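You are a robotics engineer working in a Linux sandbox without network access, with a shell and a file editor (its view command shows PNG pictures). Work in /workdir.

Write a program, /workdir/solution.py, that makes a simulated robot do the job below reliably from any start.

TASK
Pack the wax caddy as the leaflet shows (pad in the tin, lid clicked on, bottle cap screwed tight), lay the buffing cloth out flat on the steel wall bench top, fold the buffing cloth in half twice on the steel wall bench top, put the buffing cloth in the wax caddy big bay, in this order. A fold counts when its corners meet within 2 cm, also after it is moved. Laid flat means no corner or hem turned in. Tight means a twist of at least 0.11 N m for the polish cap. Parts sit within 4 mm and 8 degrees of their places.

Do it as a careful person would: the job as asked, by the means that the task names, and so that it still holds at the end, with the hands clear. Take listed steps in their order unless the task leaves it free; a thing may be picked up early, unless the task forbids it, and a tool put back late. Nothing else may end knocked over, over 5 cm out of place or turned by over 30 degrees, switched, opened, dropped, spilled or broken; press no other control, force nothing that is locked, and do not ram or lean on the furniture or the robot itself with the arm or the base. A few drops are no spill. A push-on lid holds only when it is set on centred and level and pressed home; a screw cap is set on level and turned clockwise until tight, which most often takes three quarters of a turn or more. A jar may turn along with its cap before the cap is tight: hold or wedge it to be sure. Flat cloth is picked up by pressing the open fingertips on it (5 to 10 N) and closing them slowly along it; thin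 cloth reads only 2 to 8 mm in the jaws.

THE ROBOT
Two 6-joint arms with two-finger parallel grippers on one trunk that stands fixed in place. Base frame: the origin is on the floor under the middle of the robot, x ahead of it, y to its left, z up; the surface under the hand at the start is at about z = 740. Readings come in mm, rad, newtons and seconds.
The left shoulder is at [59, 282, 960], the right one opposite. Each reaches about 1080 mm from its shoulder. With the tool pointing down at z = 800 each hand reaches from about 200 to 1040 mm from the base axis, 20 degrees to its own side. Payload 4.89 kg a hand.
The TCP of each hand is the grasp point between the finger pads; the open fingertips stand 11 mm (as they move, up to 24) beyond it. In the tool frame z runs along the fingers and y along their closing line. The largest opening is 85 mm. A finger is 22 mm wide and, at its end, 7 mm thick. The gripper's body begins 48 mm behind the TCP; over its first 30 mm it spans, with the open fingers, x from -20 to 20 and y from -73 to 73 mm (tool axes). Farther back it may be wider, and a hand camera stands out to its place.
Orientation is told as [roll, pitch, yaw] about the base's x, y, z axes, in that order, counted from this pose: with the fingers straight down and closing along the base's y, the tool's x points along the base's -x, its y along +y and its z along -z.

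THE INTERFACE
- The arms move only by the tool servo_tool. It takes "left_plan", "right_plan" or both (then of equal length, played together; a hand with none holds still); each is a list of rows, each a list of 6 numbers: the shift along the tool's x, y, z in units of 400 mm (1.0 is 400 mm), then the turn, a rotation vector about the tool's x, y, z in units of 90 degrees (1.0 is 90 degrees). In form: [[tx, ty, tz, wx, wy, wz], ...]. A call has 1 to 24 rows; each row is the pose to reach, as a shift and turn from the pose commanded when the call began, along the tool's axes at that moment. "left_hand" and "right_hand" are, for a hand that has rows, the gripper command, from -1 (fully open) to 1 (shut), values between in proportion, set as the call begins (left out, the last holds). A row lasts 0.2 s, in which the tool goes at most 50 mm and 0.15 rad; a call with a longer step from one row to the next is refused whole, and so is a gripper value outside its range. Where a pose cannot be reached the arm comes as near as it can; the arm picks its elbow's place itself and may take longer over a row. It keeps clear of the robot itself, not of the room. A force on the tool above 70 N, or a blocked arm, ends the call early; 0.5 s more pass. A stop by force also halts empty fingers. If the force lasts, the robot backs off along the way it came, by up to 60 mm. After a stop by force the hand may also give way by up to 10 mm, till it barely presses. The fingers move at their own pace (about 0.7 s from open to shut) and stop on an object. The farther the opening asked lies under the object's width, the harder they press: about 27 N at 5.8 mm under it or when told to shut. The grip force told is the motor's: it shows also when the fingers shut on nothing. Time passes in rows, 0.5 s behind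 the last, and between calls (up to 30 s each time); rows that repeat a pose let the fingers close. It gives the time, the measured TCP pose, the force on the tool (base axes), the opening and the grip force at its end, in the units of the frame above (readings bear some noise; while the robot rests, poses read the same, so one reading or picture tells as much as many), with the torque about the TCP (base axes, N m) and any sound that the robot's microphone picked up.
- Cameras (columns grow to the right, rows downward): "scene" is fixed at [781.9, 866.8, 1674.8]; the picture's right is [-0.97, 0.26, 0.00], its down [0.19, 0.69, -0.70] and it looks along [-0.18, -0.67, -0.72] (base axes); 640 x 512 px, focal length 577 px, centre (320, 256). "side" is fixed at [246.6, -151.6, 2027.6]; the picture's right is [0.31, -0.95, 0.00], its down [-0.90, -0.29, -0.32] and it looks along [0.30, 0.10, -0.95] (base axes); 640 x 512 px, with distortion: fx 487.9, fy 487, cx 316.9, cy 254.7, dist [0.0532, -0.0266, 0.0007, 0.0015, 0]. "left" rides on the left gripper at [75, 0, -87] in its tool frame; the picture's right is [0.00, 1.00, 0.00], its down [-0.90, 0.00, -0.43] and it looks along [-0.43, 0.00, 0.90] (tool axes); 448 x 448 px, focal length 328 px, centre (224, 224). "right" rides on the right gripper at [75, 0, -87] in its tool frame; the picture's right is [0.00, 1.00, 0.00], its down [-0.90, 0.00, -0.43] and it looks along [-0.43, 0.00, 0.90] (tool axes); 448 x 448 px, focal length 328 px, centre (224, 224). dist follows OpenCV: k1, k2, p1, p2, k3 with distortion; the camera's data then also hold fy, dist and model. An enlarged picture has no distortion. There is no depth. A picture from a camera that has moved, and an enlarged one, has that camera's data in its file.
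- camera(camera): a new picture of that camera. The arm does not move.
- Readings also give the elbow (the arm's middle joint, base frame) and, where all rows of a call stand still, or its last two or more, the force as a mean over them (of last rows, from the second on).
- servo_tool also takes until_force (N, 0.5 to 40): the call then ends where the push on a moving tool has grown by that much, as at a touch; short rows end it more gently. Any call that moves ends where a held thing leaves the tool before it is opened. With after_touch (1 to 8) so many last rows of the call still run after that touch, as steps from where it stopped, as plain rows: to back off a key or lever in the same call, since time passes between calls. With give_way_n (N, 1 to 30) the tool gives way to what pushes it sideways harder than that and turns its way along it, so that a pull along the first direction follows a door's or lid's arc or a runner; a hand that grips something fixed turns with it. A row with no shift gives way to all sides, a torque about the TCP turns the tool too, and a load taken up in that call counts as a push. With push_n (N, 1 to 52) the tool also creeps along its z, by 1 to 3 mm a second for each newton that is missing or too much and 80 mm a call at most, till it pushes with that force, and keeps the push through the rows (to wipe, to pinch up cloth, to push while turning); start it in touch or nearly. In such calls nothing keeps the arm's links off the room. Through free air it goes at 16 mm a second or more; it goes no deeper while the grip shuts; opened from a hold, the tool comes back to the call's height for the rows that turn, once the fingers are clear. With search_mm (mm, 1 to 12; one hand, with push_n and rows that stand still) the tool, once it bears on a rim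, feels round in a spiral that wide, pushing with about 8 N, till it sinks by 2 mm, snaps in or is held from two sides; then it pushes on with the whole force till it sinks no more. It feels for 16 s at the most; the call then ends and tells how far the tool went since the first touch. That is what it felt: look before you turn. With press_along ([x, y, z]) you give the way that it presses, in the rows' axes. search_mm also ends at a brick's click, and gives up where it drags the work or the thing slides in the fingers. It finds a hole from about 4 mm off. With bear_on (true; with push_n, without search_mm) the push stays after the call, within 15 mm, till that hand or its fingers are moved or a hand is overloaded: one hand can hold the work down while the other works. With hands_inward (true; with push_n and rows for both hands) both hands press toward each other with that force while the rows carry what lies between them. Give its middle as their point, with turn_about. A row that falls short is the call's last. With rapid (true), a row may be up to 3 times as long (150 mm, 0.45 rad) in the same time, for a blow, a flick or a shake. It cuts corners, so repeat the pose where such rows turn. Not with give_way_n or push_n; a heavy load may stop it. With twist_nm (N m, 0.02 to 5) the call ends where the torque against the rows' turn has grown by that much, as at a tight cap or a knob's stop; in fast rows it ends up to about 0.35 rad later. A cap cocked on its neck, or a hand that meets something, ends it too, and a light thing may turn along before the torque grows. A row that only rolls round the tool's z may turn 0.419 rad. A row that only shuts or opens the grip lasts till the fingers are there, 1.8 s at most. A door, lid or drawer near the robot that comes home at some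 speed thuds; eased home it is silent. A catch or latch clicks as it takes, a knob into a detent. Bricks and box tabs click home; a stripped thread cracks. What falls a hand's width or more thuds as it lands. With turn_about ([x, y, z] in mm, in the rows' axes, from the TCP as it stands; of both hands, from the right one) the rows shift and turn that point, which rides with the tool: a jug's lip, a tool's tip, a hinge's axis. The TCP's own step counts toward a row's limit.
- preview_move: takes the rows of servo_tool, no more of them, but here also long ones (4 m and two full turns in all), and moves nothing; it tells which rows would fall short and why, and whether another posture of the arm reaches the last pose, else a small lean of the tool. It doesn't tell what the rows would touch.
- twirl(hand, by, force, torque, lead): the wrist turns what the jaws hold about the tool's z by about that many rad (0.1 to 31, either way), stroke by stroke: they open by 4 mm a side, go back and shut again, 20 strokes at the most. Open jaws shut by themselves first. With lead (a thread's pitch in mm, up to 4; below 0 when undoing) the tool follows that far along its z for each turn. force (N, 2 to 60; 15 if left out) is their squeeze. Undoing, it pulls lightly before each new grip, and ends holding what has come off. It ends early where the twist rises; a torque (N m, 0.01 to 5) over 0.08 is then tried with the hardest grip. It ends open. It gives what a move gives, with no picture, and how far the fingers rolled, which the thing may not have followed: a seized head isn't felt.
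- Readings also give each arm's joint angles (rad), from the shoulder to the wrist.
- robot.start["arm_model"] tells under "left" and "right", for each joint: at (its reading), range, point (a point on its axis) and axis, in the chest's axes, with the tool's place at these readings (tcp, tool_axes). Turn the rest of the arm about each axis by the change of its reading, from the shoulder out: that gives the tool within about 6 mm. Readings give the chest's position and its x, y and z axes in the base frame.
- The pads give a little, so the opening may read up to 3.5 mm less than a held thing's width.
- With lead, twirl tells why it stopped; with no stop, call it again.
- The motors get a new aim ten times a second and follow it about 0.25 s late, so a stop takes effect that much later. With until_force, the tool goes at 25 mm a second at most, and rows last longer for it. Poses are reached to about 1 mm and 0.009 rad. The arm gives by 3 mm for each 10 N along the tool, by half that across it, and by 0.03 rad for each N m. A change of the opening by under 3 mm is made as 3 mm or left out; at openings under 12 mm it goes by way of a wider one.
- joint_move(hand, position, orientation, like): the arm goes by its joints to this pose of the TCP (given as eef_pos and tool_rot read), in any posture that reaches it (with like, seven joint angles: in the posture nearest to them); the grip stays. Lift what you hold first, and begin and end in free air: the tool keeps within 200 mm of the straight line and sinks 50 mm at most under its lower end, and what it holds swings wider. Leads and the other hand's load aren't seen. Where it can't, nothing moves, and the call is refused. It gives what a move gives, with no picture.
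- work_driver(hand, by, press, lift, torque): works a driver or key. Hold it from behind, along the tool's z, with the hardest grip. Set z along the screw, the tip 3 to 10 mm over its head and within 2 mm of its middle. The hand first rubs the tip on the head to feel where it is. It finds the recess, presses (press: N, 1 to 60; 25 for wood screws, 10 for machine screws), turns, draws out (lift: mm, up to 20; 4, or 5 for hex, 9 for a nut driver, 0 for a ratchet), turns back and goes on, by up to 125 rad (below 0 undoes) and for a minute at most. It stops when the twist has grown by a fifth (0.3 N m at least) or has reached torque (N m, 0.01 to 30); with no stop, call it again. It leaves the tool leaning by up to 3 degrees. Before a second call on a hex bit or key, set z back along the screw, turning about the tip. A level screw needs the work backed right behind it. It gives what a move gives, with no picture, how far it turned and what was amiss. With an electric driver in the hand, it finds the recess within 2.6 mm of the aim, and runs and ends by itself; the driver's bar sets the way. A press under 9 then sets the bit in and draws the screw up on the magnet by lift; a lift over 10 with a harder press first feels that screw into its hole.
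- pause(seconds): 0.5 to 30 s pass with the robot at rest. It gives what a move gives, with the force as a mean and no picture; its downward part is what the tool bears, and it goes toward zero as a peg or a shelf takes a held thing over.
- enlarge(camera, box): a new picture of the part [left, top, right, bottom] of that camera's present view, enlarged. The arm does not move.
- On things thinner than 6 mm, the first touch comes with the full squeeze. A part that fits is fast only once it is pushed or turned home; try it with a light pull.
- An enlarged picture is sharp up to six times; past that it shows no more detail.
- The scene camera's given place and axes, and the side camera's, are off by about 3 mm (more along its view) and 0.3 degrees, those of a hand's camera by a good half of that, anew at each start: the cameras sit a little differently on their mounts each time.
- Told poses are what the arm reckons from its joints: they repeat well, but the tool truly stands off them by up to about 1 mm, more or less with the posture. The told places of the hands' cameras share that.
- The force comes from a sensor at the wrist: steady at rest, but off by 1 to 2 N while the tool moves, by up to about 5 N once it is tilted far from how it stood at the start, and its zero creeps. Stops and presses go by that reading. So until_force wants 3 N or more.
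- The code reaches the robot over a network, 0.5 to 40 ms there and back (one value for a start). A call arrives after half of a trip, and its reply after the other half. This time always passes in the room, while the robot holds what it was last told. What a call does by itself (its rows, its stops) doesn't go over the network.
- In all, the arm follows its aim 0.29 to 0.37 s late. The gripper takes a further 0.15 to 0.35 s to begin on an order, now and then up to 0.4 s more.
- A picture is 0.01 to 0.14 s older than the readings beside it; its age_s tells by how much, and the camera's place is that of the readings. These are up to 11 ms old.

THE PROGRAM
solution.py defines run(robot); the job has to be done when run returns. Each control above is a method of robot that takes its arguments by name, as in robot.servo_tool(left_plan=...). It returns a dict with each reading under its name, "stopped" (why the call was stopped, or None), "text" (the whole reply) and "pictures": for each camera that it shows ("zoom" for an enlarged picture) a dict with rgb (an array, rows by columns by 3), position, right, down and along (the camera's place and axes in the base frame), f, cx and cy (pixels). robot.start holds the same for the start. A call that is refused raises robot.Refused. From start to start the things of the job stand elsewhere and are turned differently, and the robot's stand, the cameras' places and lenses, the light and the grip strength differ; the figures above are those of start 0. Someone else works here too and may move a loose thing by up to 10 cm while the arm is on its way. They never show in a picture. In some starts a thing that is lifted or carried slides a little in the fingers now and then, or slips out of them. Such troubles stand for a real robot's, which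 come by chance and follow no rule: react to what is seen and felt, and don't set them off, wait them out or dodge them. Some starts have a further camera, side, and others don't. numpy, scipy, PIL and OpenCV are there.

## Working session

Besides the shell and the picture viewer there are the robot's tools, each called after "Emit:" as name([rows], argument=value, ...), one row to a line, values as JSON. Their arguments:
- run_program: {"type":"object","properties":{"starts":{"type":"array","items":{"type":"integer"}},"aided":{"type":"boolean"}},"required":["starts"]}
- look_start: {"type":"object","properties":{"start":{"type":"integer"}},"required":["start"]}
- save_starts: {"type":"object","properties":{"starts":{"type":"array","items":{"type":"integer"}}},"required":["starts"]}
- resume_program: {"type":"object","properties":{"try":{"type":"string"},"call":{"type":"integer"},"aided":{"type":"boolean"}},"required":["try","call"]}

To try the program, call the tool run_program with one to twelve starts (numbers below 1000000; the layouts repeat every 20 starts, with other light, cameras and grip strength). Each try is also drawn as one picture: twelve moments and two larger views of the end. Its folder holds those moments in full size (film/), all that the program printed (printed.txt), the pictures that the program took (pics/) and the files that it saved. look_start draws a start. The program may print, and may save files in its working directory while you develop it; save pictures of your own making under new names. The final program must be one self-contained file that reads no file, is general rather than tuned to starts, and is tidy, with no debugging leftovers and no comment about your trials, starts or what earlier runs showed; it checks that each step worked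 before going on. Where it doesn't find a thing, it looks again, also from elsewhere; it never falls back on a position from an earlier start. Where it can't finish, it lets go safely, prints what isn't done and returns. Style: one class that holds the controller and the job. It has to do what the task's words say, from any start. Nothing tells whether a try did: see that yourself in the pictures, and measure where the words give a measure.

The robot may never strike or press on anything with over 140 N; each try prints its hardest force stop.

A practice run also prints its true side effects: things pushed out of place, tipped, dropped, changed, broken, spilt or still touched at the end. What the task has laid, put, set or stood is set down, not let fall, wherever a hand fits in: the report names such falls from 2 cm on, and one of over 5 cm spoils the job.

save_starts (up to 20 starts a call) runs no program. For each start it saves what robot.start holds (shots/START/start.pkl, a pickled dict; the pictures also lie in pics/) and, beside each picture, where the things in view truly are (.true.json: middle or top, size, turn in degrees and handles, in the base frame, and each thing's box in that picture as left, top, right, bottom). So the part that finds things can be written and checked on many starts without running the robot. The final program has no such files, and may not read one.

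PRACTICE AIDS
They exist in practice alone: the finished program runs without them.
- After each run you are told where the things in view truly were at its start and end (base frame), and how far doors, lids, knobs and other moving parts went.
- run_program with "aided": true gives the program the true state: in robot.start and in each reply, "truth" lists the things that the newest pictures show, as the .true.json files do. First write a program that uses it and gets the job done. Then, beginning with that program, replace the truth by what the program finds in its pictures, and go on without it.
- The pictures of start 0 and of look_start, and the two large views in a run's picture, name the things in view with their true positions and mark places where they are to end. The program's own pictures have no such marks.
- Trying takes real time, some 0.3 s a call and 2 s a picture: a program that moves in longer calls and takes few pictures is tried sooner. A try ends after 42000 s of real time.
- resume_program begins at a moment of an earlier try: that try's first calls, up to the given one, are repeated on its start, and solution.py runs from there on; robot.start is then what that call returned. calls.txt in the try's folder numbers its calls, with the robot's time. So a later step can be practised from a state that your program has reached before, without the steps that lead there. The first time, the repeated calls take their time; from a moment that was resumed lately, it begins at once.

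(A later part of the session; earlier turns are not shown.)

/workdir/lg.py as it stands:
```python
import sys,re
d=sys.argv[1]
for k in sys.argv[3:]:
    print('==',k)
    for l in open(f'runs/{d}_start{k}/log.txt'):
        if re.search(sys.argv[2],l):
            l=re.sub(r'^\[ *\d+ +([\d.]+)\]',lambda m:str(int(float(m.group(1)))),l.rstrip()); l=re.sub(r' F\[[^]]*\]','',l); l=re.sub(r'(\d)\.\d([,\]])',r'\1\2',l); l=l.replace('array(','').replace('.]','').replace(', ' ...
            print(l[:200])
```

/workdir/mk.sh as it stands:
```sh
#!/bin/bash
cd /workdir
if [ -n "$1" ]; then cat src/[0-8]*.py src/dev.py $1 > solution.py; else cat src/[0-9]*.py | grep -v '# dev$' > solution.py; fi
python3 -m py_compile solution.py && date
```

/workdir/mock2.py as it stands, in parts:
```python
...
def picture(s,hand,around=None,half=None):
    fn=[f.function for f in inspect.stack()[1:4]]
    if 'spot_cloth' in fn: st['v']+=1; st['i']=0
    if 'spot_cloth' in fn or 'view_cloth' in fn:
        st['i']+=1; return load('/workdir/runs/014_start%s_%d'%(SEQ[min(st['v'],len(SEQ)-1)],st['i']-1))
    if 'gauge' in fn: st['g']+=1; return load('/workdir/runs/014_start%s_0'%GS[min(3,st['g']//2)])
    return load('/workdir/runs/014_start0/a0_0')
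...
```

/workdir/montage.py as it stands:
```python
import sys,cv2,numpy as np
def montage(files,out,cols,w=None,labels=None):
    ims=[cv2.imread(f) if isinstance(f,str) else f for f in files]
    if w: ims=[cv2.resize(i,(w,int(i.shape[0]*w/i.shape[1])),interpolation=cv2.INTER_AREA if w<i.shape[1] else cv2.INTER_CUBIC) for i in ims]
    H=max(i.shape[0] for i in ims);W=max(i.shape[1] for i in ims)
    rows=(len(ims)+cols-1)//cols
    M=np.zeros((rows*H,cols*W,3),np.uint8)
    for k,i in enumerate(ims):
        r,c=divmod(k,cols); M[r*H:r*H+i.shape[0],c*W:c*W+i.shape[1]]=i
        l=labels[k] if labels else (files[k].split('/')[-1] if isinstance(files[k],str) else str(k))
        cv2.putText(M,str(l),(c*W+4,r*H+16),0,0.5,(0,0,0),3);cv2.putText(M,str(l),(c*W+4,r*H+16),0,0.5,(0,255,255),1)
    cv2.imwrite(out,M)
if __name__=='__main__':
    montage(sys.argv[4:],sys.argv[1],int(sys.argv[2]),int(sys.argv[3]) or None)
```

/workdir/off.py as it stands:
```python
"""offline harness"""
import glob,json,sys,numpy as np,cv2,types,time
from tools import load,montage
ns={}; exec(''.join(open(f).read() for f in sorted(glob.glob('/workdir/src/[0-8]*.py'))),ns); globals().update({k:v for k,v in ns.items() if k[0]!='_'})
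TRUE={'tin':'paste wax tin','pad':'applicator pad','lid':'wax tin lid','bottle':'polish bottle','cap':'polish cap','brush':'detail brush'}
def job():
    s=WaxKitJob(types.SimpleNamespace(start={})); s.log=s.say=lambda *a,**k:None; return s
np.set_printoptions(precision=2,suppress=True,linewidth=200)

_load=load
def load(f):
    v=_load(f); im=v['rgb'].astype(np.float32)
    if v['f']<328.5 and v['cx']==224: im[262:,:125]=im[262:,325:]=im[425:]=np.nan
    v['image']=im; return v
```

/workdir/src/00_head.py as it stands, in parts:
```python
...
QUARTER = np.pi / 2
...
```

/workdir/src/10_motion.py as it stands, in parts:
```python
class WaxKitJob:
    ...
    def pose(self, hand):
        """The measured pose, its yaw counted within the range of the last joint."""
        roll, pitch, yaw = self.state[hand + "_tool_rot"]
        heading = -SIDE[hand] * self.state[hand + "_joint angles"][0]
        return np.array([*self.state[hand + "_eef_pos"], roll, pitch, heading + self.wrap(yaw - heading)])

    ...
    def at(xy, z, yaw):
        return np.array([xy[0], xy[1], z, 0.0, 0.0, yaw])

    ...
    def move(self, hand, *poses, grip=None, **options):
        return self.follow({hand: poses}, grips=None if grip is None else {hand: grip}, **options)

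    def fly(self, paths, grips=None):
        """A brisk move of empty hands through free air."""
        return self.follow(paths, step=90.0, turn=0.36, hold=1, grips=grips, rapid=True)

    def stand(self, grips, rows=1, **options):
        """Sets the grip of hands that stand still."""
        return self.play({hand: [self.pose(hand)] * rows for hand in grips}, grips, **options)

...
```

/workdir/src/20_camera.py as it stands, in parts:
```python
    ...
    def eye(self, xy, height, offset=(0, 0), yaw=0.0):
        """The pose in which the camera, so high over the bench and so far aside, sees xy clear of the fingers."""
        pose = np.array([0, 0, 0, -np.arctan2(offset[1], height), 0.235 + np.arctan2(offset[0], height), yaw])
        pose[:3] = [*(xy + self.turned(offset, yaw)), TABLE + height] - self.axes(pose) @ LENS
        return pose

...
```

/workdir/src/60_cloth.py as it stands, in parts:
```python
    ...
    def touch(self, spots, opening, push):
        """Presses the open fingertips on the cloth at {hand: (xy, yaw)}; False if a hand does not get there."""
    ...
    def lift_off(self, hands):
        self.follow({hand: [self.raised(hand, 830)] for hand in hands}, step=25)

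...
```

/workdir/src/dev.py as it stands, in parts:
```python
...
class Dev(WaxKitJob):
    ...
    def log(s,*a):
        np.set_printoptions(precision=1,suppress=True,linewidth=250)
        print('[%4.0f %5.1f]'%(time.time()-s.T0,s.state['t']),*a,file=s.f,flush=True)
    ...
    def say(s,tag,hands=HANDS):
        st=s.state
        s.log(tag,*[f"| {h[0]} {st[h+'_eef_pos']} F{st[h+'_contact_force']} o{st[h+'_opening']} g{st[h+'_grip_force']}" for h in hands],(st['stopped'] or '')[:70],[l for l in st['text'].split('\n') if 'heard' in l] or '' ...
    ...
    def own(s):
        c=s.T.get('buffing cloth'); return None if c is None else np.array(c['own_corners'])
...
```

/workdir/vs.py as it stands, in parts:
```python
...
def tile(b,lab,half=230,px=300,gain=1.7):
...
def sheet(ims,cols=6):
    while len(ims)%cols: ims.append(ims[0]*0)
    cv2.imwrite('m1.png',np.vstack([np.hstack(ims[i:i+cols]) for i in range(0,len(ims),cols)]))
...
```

View /workdir/m2.png

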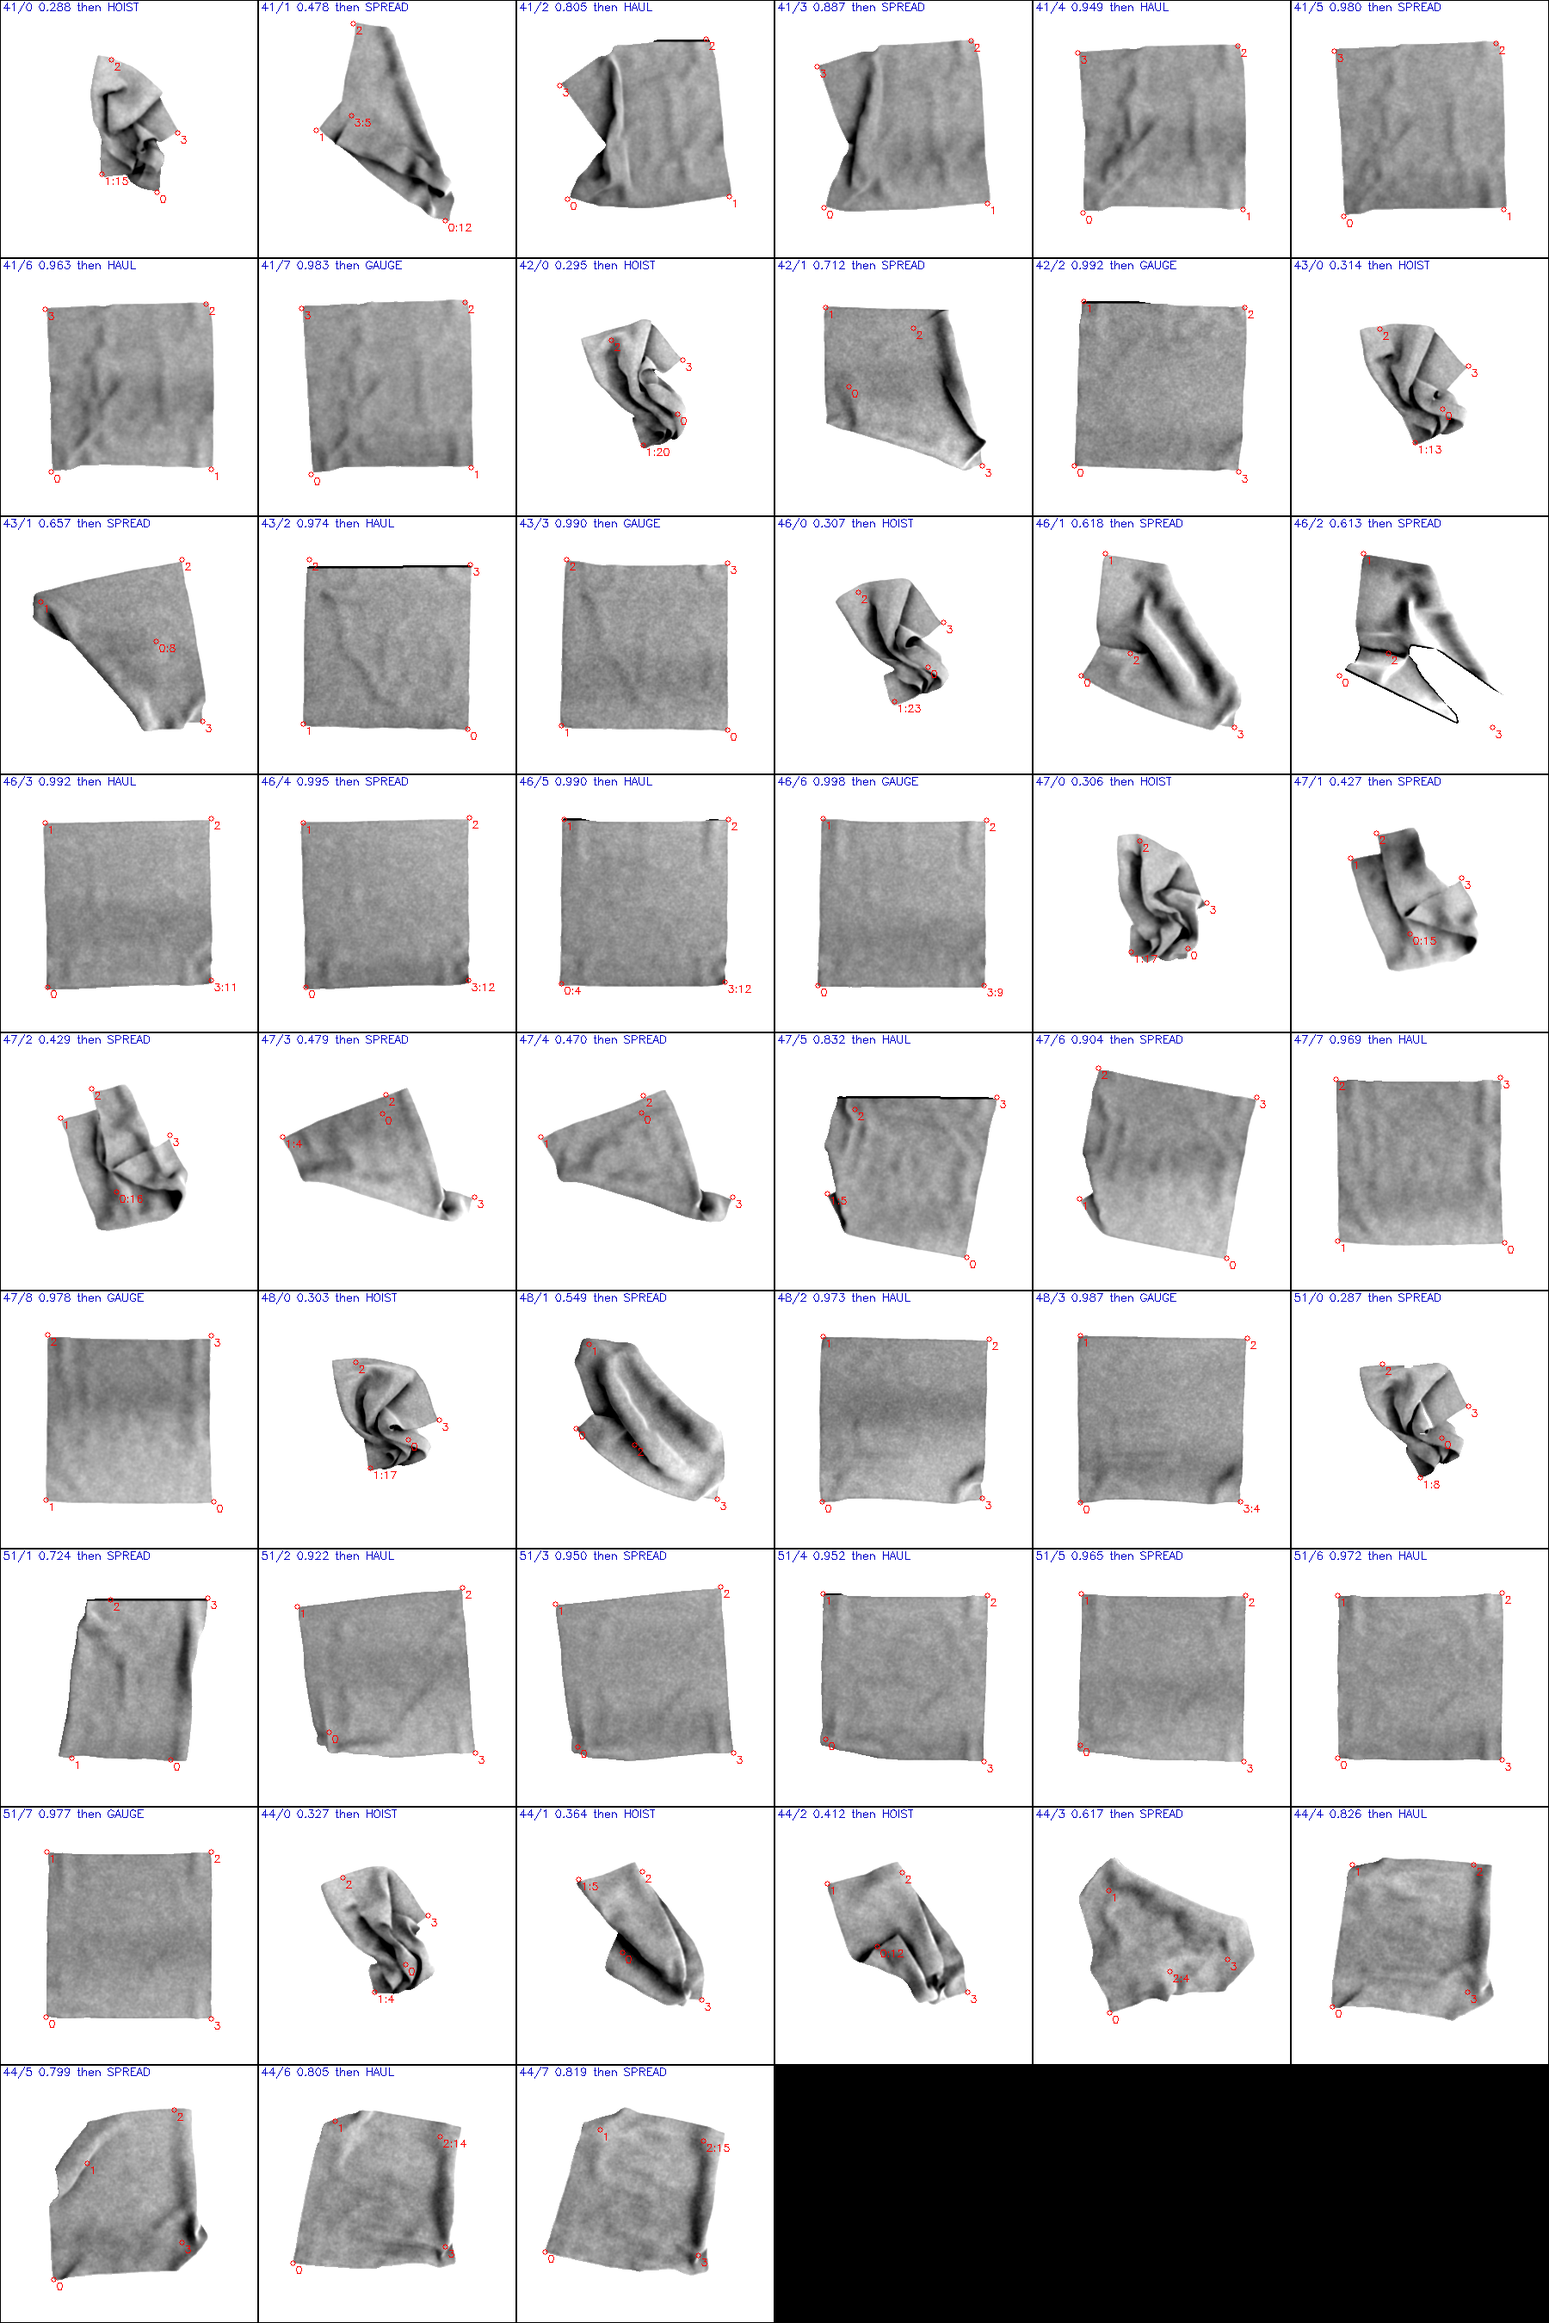

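```bash
cd /workdir && python3 montage.py m1.png 5 400 runs/019_start45/film/{07,08,09,10}*.png runs/019_start49/film/{06,07,08,09,10}*.png runs/019_start50/film/{07,08,09,10}*.png runs/019_start40/film/{08,09}*.png; python3 lg.py 019 'GAUGE' 41 42 43 46 47 48 51 | sed 's/ mid.*diff/ diff/'
```

```text
== 41
875 GAUGE p271 size [300.5 299. ] spread 415 [[675,-127,741],[663,159,741],[368,148,741],[378,-143,741]] diff [-4.5 -5. ]
900 GAUGE p273 size [301.8 152] spread 297 [[710,80,741],[708,88,741],[413,83,744],[413,85,742]] diff [-4.3 -4]
928 GAUGE p275 size [155.4 148] spread 37 [[652,75,745],[639,88,750],[616,84,741],[633,76,741]] diff [ 0.4 -0]
953 GAUGE p277 size [149.3 165] spread 28 [[568,-290,748],[563,-305,751],[564,-317,745],[559,-316,746]] diff [ 0.8 -0]
== 42
481 GAUGE p64 size [298.8 300] spread 414 [[645,-110,741],[352,-93,742],[363,193,742],[656,182,743]] diff [ 1.2 -3]
506 GAUGE p66 size [302.7 151] spread 297 [[712,127,744],[416,124,741],[415,126,745],[710,127,746]] diff [ 1.3 -4]
533 GAUGE p68 size [151.9 156] spread 19 [[655,109,747],[650,116,744],[640,120,743],[650,107,749]] diff [-1.1  2]
557 GAUGE p70 size [155.3 157] spread 20 [[645,-235,754],[630,-241,749],[630,-242,747],[644,-253,757]] diff [-1.4  3]
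== 43
474 GAUGE p65 size [300.2 300] spread 417 [[747,154,741],[739,-142,741],[443,-132,741],[449,155,742]] diff [2.9 0]
502 GAUGE p67 size [302.3 152. ] spread 300 [[708,86,745],[703,82,744],[408,82,741],[409,87,744]] diff [2.9 1]
531 GAUGE p69 size [166.2 164] spread 42 [[635,89,748],[635,83,746],[662,58,741],[644,74,741]] diff [ 4.5 -1]
558 GAUGE p71 size [180.  210] spread 138 [[561,-309,763],[638,-221,776],[658,-214,741],[568,-277,745]] diff [10.2  5]
== 46
506 GAUGE p79 size [300.5 300] spread 420 [[722,-144,741],[425,-136,743],[428,156,741],[722,152,749]] diff [2.7 1. ]
534 GAUGE p81 size [303.9 151] spread 299 [[681,85,741],[384,84,741],[382,88,743],[676,86,751]] diff [2.9 1. ]
562 GAUGE p83 size [155.3 175. ] spread 38 [[622,72,741],[605,94,745],[597,100,741],[617,70,754]] diff [-0.6  1]
589 GAUGE p85 size [156.9 160] spread 23 [[536,-293,750],[517,-301,751],[516,-302,747],[530,-314,757]] diff [-0.4  1]
== 47
658 GAUGE p115 size [297.8 298] spread 420 [[755,164,741],[752,-135,742],[457,-132,742],[459,159,741]] diff [0.7 4]
687 GAUGE p117 size [302.5 150. ] spread 297 [[713,89,742],[710,84,741],[416,84,741],[418,88,746]] diff [0.3 4]
717 GAUGE p119 size [154.7 164] spread 20 [[639,89,742],[649,73,742],[647,71,741],[629,76,741]] diff [6.  3]
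743 GAUGE p121 size [176.1 171] spread 45 [[637,-395,745],[660,-373,748],[665,-360,748],[659,-383,745]] diff [6.  2]
== 48
509 GAUGE p83 size [299.4 301] spread 417 [[593,-35,741],[296,-35,741],[300,262,741],[592,251,744]] diff [2.7 0. ]
537 GAUGE p85 size [300.9 152] spread 299 [[624,177,742],[327,175,742],[325,181,744],[620,180,746]] diff [ 2.6 -0]
564 GAUGE p87 size [152.5 152] spread 32 [[555,189,742],[535,164,742],[536,184,741],[551,188,748]] diff [4.8 3]
588 GAUGE p89 size [146.6 205] spread 93 [[579,-134,771],[592,-155,760],[559,-182,745],[525,-207,751]] diff [7.4 6]
== 51
636 GAUGE p108 size [297.5 296] spread 418 [[728,-136,741],[433,-134,741],[433,158,741],[731,159,742]] diff [-0.8 -1]
661 GAUGE p110 size [301.2 149] spread 297 [[680,82,744],[386,84,741],[384,86,742],[681,89,747]] diff [-0.6 -0]
687 GAUGE p112 size [161. 165 spread 24 [[622,84,751],[623,78,743],[610,82,741],[609,98,745]] diff [-0.4 -1]
712 GAUGE p114 size [156. 159 spread 17 [[577,-398,756],[575,-396,747],[572,-403,745],[568,-411,751]] diff [ 0.7 -0]
```

View /workdir/m1.png

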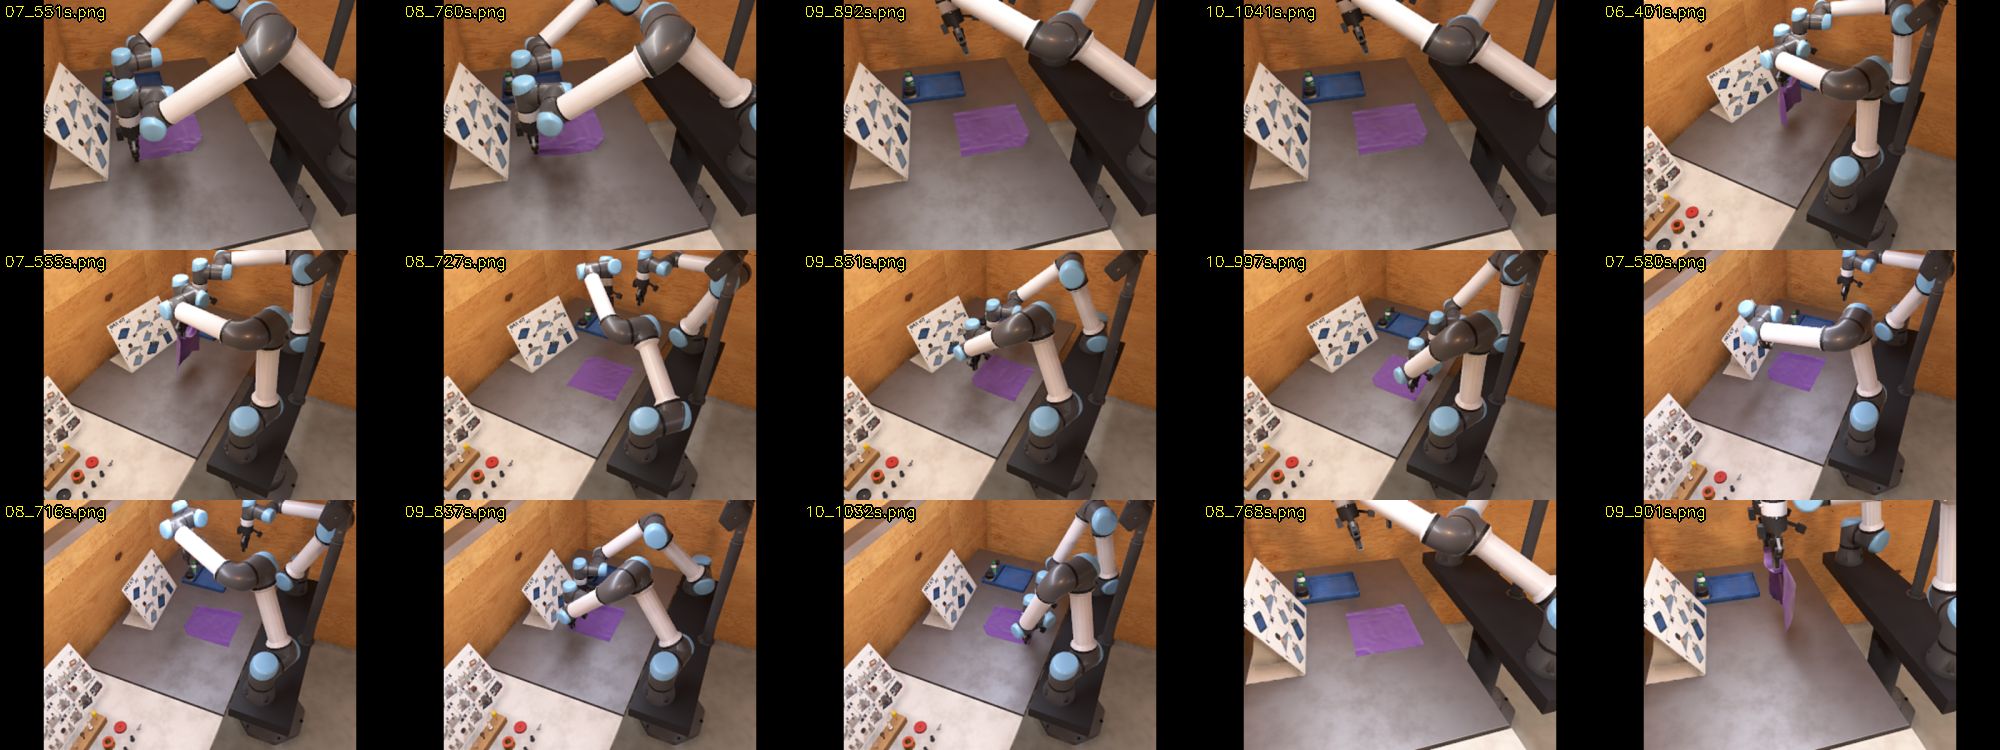

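```bash
cd /workdir && cat > vg.py <<'E'
"""python3 vg.py run first starts... : plan views at each GAUGE from index first on"""
from vs import *
ims=[]
for k in sys.argv[3:]:
    d=f'runs/{sys.argv[1]}_start{k}'; G=re.findall(r'GAUGE p(\d+).*?spread (\d+)',open(d+'/log.txt').read())
    for n,sp in G[int(sys.argv[2]):]: ims.append(tile(glob.glob(d+'/p%03d_*.png'%int(n))[0],f'{k} p{n} spread {sp}',half=165 if int(sp)>250 else 125))
sheet(ims)
E
python3 vg.py 019 1 41 42 43 46 47 48 51; for k in 41 42 43 46 47 48 51; do grep -A30 GAUGE runs/019_start$k/log.txt | grep -E 'shut|folded|in bay' | tail -4 | sed -E 's/^\[[^]]*\] //; s/ F\[[^]]*\]//g; s/\[[0-9.-]+, [0-9.-]+, ([0-9.]+)\] o/z\1 o/g' | tr '\n' ';' ; echo; done; for r in 015 016 017; do cut -c14-190 runs/${r}_start9/log.txt | head -42; done
```

```text
shut | l z766.8 o5.1 g4.8 | r z766.3 o3.2 g13.2  ;folded | l z773.2 o3.2 g37.7 | r z772.8 o3.2 g12.7  ;shut | r z767.3 o3.2 g37.3  ;in bay | r z779.2 o3.2 g38.5  ;
shut | l z766.7 o6.4 g6.0 | r z766.0 o5.9 g7.9  ;folded | l z772.1 o6.4 g5.0 | r z772.7 o3.3 g31.8  ;shut | r z767.2 o3.3 g31.7  ;in bay | r z778.9 o3.3 g32.0  ;
shut | l z766.7 o9.2 g41.2 | r z766.2 o3.6 g11.1  ;folded | l z771.8 o9.2 g40.2 | r z772.9 o3.6 g9.9  ;shut | r z767.2 o2.4 g8.1  ;in bay | r z779.3 o2.4 g6.6  ;
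shut | l z766.8 o4.7 g6.3 | r z766.0 o3.6 g7.0  ;folded | l z771.8 o4.4 g6.1 | r z772.1 o3.6 g5.9  ;shut | r z767.9 o3.6 g7.3  ;in bay | r z779.7 o3.6 g6.6  ;
shut | l z766.5 o4.7 g17.4 | r z765.7 o4.3 g7.8  ;folded | l z771.8 o4.7 g17.1 | r z772.0 o4.3 g7.7  ;shut | r z767.1 o7.6 g19.6  ;in bay | r z780.1 o3.6 g9.1  ;
shut | l z767.7 o8.5 g25.0 | r z766.0 o3.2 g3.7  ;folded | l z773.0 o5.2 g17.4 | r z772.0 o3.2 g3.4  ;shut | r z767.5 o10.0 g23.7  ;in bay | r z779.4 o7.2 g16.4  ;
shut | l z766.9 o4.5 g34.4 | r z766.7 o2.4 g33.6  ;folded | l z772.5 o4.5 g34.3 | r z772.4 o2.4 g33.3  ;shut | r z767.8 o3.3 g33.8  ;in bay | r z779.3 o3.3 g33.8  ;
[[330.0, 53.0, 742.0], [627.0, 52.0, 745.0], [632.0, 48.0, 742.0], [335.0, 48.0, 741.0]]
40 7 12 p | z0 742.0 F 7 t 5.9 o 3.2 g 15 before [297. 297.] gather top,bot [43.9 44. ] after [293. 291.] y [57. 54. 54. 53.]
40 3 12 p | z0 742.3 F 3 t 5.9 o 3.2 g 7 before [293. 291.] gather top,bot [38.8 37.9] after [289.1 287. ] y [63. 56. 56. 59.]
40 15 12 p | z0 741.7 F 16 t 2.9 o 4.5 g 43 before [284.2 283.1] gather top,bot [38.8 37.9] after [288.2 288.1] y [66. 55. 55. 61.]
40 30 12 p | z0 741.2 F 30 t 5.9 o 6.7 g 9 before [288.2 287.1] gather top,bot [40.8 38.9] after [270.4 270.1] y [75. 61. 62. 70.]
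60 7 12 p | z0 741.9 F 7 t 3.1 o 3.5 g 42 before [270.4 270.1] gather top,bot [70.1 68.1] after [260.2 259. ] y [80. 69. 70. 75.]
80 7 12 p | z0 741.2 F 7 t 5.9 o 4.8 g 6 before [258.2 257. ] gather top,bot [92. 90.] after [229.1 228. ] y [87. 80. 82. 82.]
40 7 12 fast | z0 741.3 F 5 t 6.5 o 2.9 g 5 before [229.1 228. ] gather top,bot [41. 40.] after [235. 234.] y [86. 83. 85. 81.]
40 7 12 step | z0 741.5 F 8 t 9.8 o 3.2 g 18 before [235. 234.] gather top,bot [46. 44.] after [234.  234.1] y [85. 83. 85. 80.]
40 7 28 p | z0 741.7 F 8 t 1.7 o 3.8 g 43 before [234.  234.1] gather top,bot [55. 51.] after [229.  231.1] y [86. 86. 88. 82.]
60 15 20 p | z0 741.4 F 16 t 4.1 o 2.9 g 43 before [229.  231.1] gather top,bot [71.  70.8] after [233.1 233.3] y [84. 90. 92. 80.]
40 7 4 p | z0 739.2 F 8 t 2.1 o 0.0 g 35 before [233.1 233.3] gather top,bot [0. 0.] after [233.1 233.3] y [84. 90. 92. 80.]
60 3 20 p | z0 742.3 F 3 t 5.9 o 3.5 g 11 before [233.1 234.4] gather top,bot [74.  72.8] after [206.2 208.5] y [ 91.  99. 101.  86.]
e [[376, 91, 743], [582, 99, 745], [586, 101, 742], [378, 86, 741]] 0.45 788.0
f1 [[330, 53, 742], [627, 52, 745], [632, 48, 742], [335, 48, 741]] 0.51 754.0
spots {'left': (array([481.,  38.]), -90), 'right': (array([481., -88.]), 90)} 64
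shut | l [481.4, 37.2, 766.6] F[1.1, -0.8, 7.3] o3.8 g14.4 | r [481.8, -88.0, 765.7] F[-0.3, 1.1, 7.0] o3.2 g42.9  
p0 [[361, 52, 742], [601, 47, 745], [609, 44, 742], [366, 49, 741]] 0.41 771.0
p0 | l [481.4, 37.2, 766.6] F[1.1, -0.8, 7.3] o3.8 g14.4 | r [481.8, -88.0, 765.7] F[-0.3, 1.1, 7.0] o3.2 g42.9  
p1 [[377, 53, 742], [579, 50, 745], [588, 46, 742], [381, 50, 741]] 0.35 817.0
p1 | l [480.6, 39.7, 811.9] F[0.3, -2.4, 0.0] o3.8 g14.2 | r [480.1, -87.7, 811.1] F[-0.1, 2.7, -0.4] o3.2 g42.8  
p2 [[474, 54, 766], [506, 48, 767], [497, 37, 749], [477, 48, 767]] 0.06 912.0
p2 | l [481.4, 38.2, 906.9] F[0.4, -0.6, 0.0] o3.8 g14.5 | r [480.9, -88.2, 907.4] F[0.0, 0.9, -0.5] o3.2 g42.8  
p3 [[583, 55, 767], [615, 50, 769], [616, 36, 753], [586, 49, 767]] 0.07 913.0
p3 | l [586.0, 38.3, 908.1] F[-0.1, -1.0, 0.3] o3.8 g14.2 | r [586.6, -88.4, 907.4] F[-0.6, 1.6, 0.2] o3.2 g43.2  
p4 [[549, 54, 741], [588, 48, 743], [601, 34, 741], [548, 46, 741]] 0.1 882.0
p4 | l [561.5, 38.8, 877.4] F[0.1, -1.5, 0.1] o3.8 g14.5 | r [560.4, -88.2, 877.5] F[0.2, 1.8, 0.2] o3.2 g42.5  
p5 [[540, 56, 741], [577, 50, 744], [591, 38, 742], [555, 46, 741]] 0.22 808.0
p5 | l [458.4, 39.0, 803.6] F[-0.3, 0.3, -1.3] o3.8 g14.2 | r [459.0, -88.3, 803.5] F[0.1, 2.5, 0.6] o3.2 g42.9  
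p6 [[536, 57, 741], [556, 51, 746], [571, 39, 742], [548, 48, 742]] 0.25 779.0
p6 | l [428.1, 39.0, 774.5] F[-0.3, 0.8, 2.7] o3.8 g14.0 | r [428.0, -88.3, 773.1] F[-0.2, 2.6, 1.3] o3.2 g42.5  
p7 [[536, 59, 741], [556, 53, 746], [572, 41, 742], [549, 49, 742]] 0.26 780.0
p7 | l [427.4, 38.3, 775.1] F[-1.0, 2.6, -1.6] o24.0 g0.2 | r [428.5, -88.5, 772.7] F[-0.4, 1.0, 0.3] o24.3 g0.0  
f2 [[536, 59, 741], [556, 53, 746], [572, 41, 742], [549, 49, 742]] 0.28 767.0
f1 [[330, 53, 742], [627, 52, 745], [632, 48, 742], [335, 48, 741]] 0.51 754.0
spots {'left': (array([481.,  34.]), -90), 'right': (array([481., -92.]), 90)} 54
shut | l [481.5, 33.6, 766.4] F[1.0, -1.0, 6.7] o4.5 g13.2 | r [480.7, -91.2, 765.4] F[-0.4, 1.4, 6.9] o2.9 g7.4  
pinched [[357, 52, 742], [600, 50, 745], [610, 47, 742], [360, 49, 741]] 0.42 766.0
folded | l [403.4, 34.3, 772.7] F[-0.5, 1.7, -0.2] o3.8 g13.8 | r [403.4, -92.5, 773.1] F[-0.1, 0.8, 1.0] o2.9 g6.8  
f2 [[535, 43, 741], [535, 51, 748], [550, 41, 747], [546, 35, 744]] 0.27 763.0
spread 20
spots {'right': (array([401., -24.]), -90)} 50
shut | l [450.5, 379.7, 999.5] F[-0.1, 0.0, -0.3] o24.3 g0.0 | r [401.5, -23.7, 766.8] F[-0.5, 1.4, 7.6] o3.2 g42.7  
pinched [[519, 49, 741], [515, 56, 748], [534, 48, 747], [530, 42, 743]] 0.26 766.0
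hang [[579, -265, 752], [577, -237, 771], [579, -232, 755], [584, -254, 755]] 0.09 911.0
in bay | l [450.5, 379.7, 999.5] F[0.4, 0.0, -0.2] o24.0 g0.1 | r [640.7, -486.8, 781.1] F[0.1, 1.4, 0.1] o3.2 g42.3  
in [[569, -349, 745], [568, -361, 752], [576, -343, 752], [573, -347, 750]] 0.25 779.0
f3 [[569, -349, 745], [569, -360, 753], [576, -343, 752], [574, -347, 750]] 0.27 766.0
spread 18
```

View /workdir/m1.png

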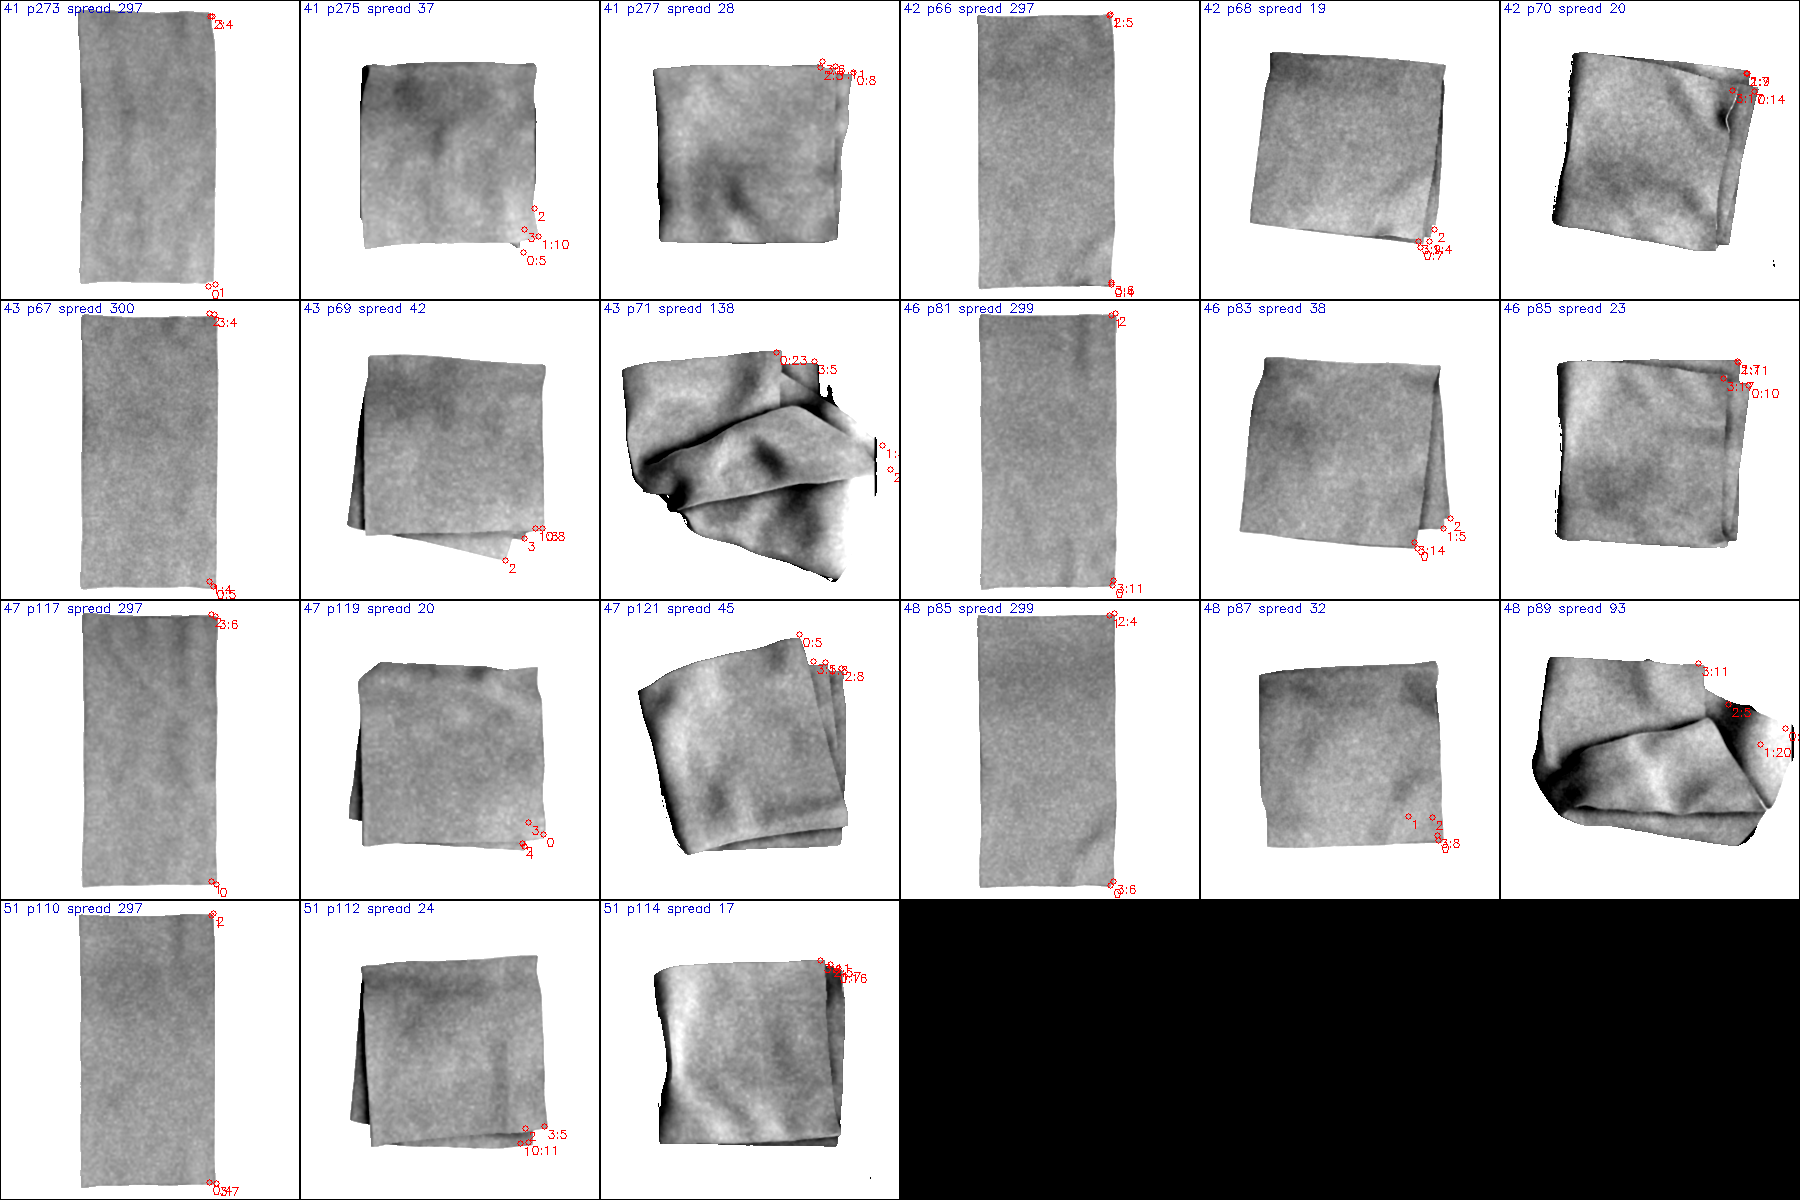

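```bash
cd /workdir && cp exp.py exps/full.py
cat > exp.py <<'E'
def run(robot):
    s=Dev(robot); s.leaflet=np.array([[760.,-260],[760,160]])
    s.fly({'left':[s.at([480,330],1000,-QUARTER)],'right':[s.at([450,-100],950,QUARTER)]},{'left':85})
    def shot(tag,x,z=755):
        name=tag; s.picture('left',[x,50,z],55); s.say(tag,['right']); s.log('   ',s.own().astype(int).tolist())
    for x,g,n in ((481,36,7),(421,54,7),(541,40,20)):
        s.move('left',s.eye([x,50],85,(-230,0),-QUARTER),step=60,turn=.3,rapid=True)
        s.touch({'right':(np.array([x,36.]),QUARTER)},g,n); shot('touch',x)
        for o in (g-14,14,0):
            s.stand({'right':o},rows=2,push_n=n); shot('o%d'%o,x)
        p=s.pose('right'); s.move('right',p+[0,0,30,0,0,0],step=10); shot('up',x,775)
        s.move('right',p,step=10); s.stand({'right':g+12},rows=3,push_n=5); shot('open',x); s.lift_off(['right'])
E
./mk.sh exp.py
```

```text
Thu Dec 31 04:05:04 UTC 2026
```

Emit:
resume_program(try="014_start9", call=112, aided=true)

```text
start 9: the program ran to its end; ended at 233 s after 52 calls; force stops 0; side effects: wx pad on the floor; wx lid on the floor; picture: runs/020_start9/film.png
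truly, at the start (base frame, mm): paste wax tin middle [349.0, 9.0, 759.0], turned -133.0 degrees; polish bottle middle [599.0, 415.0, 784.0], turned -73.0 degrees; detail brush middle [533.0, 104.0, 778.0], turned 96.0 degrees; applicator pad middle [615.0, 2.0, 748.0], turned 41.0 degrees; wax tin lid middle [465.0, -93.0, 752.0], turned 160.0 degrees; polish cap middle [410.0, 306.0, 748.0], turned 168.0 degrees; buffing cloth middle [750.0, 256.0, 756.0], its own corners [[792.0, 294.0, 741.0], [835.0, 230.0, 764.0], [659.0, 217.0, 742.0], [714.0, 344.0, 741.0]], 30% lying open; steel wall bench top top [630.0, -95.0, 740.0], turned -90.0 degrees; wax caddy big bay top [641.0, -430.0, 744.0], turned -90.0 degrees; wax caddy middle [680.0, -430.0, 755.0], turned -90.0 degrees; leaflet middle [883.0, -51.0, 873.0], turned -100.0 degrees
truly, at the end (base frame, mm): paste wax tin middle [339.0, -217.0, 767.0], turned -179.0 degrees; polish bottle middle [419.0, 671.0, 759.0], turned 2.0 degrees; detail brush middle [507.0, 520.0, 753.0], turned 76.0 degrees; applicator pad middle [327.0, -774.0, 8.0], turned 29.0 degrees; wax tin lid middle [311.0, -839.0, 12.0], turned 164.0 degrees; polish cap middle [591.0, 729.0, 749.0], turned -84.0 degrees; buffing cloth middle [481.0, -1.0, 743.0], its own corners [[357.0, 77.0, 741.0], [609.0, 72.0, 745.0], [615.0, 78.0, 744.0], [340.0, 62.0, 741.0]], 50% lying open; steel wall bench top top [630.0, -95.0, 740.0], turned -90.0 degrees; wax caddy big bay top [641.0, -430.0, 744.0], turned -90.0 degrees; leaflet middle [883.0, -51.0, 873.0], turned -100.0 degrees
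```

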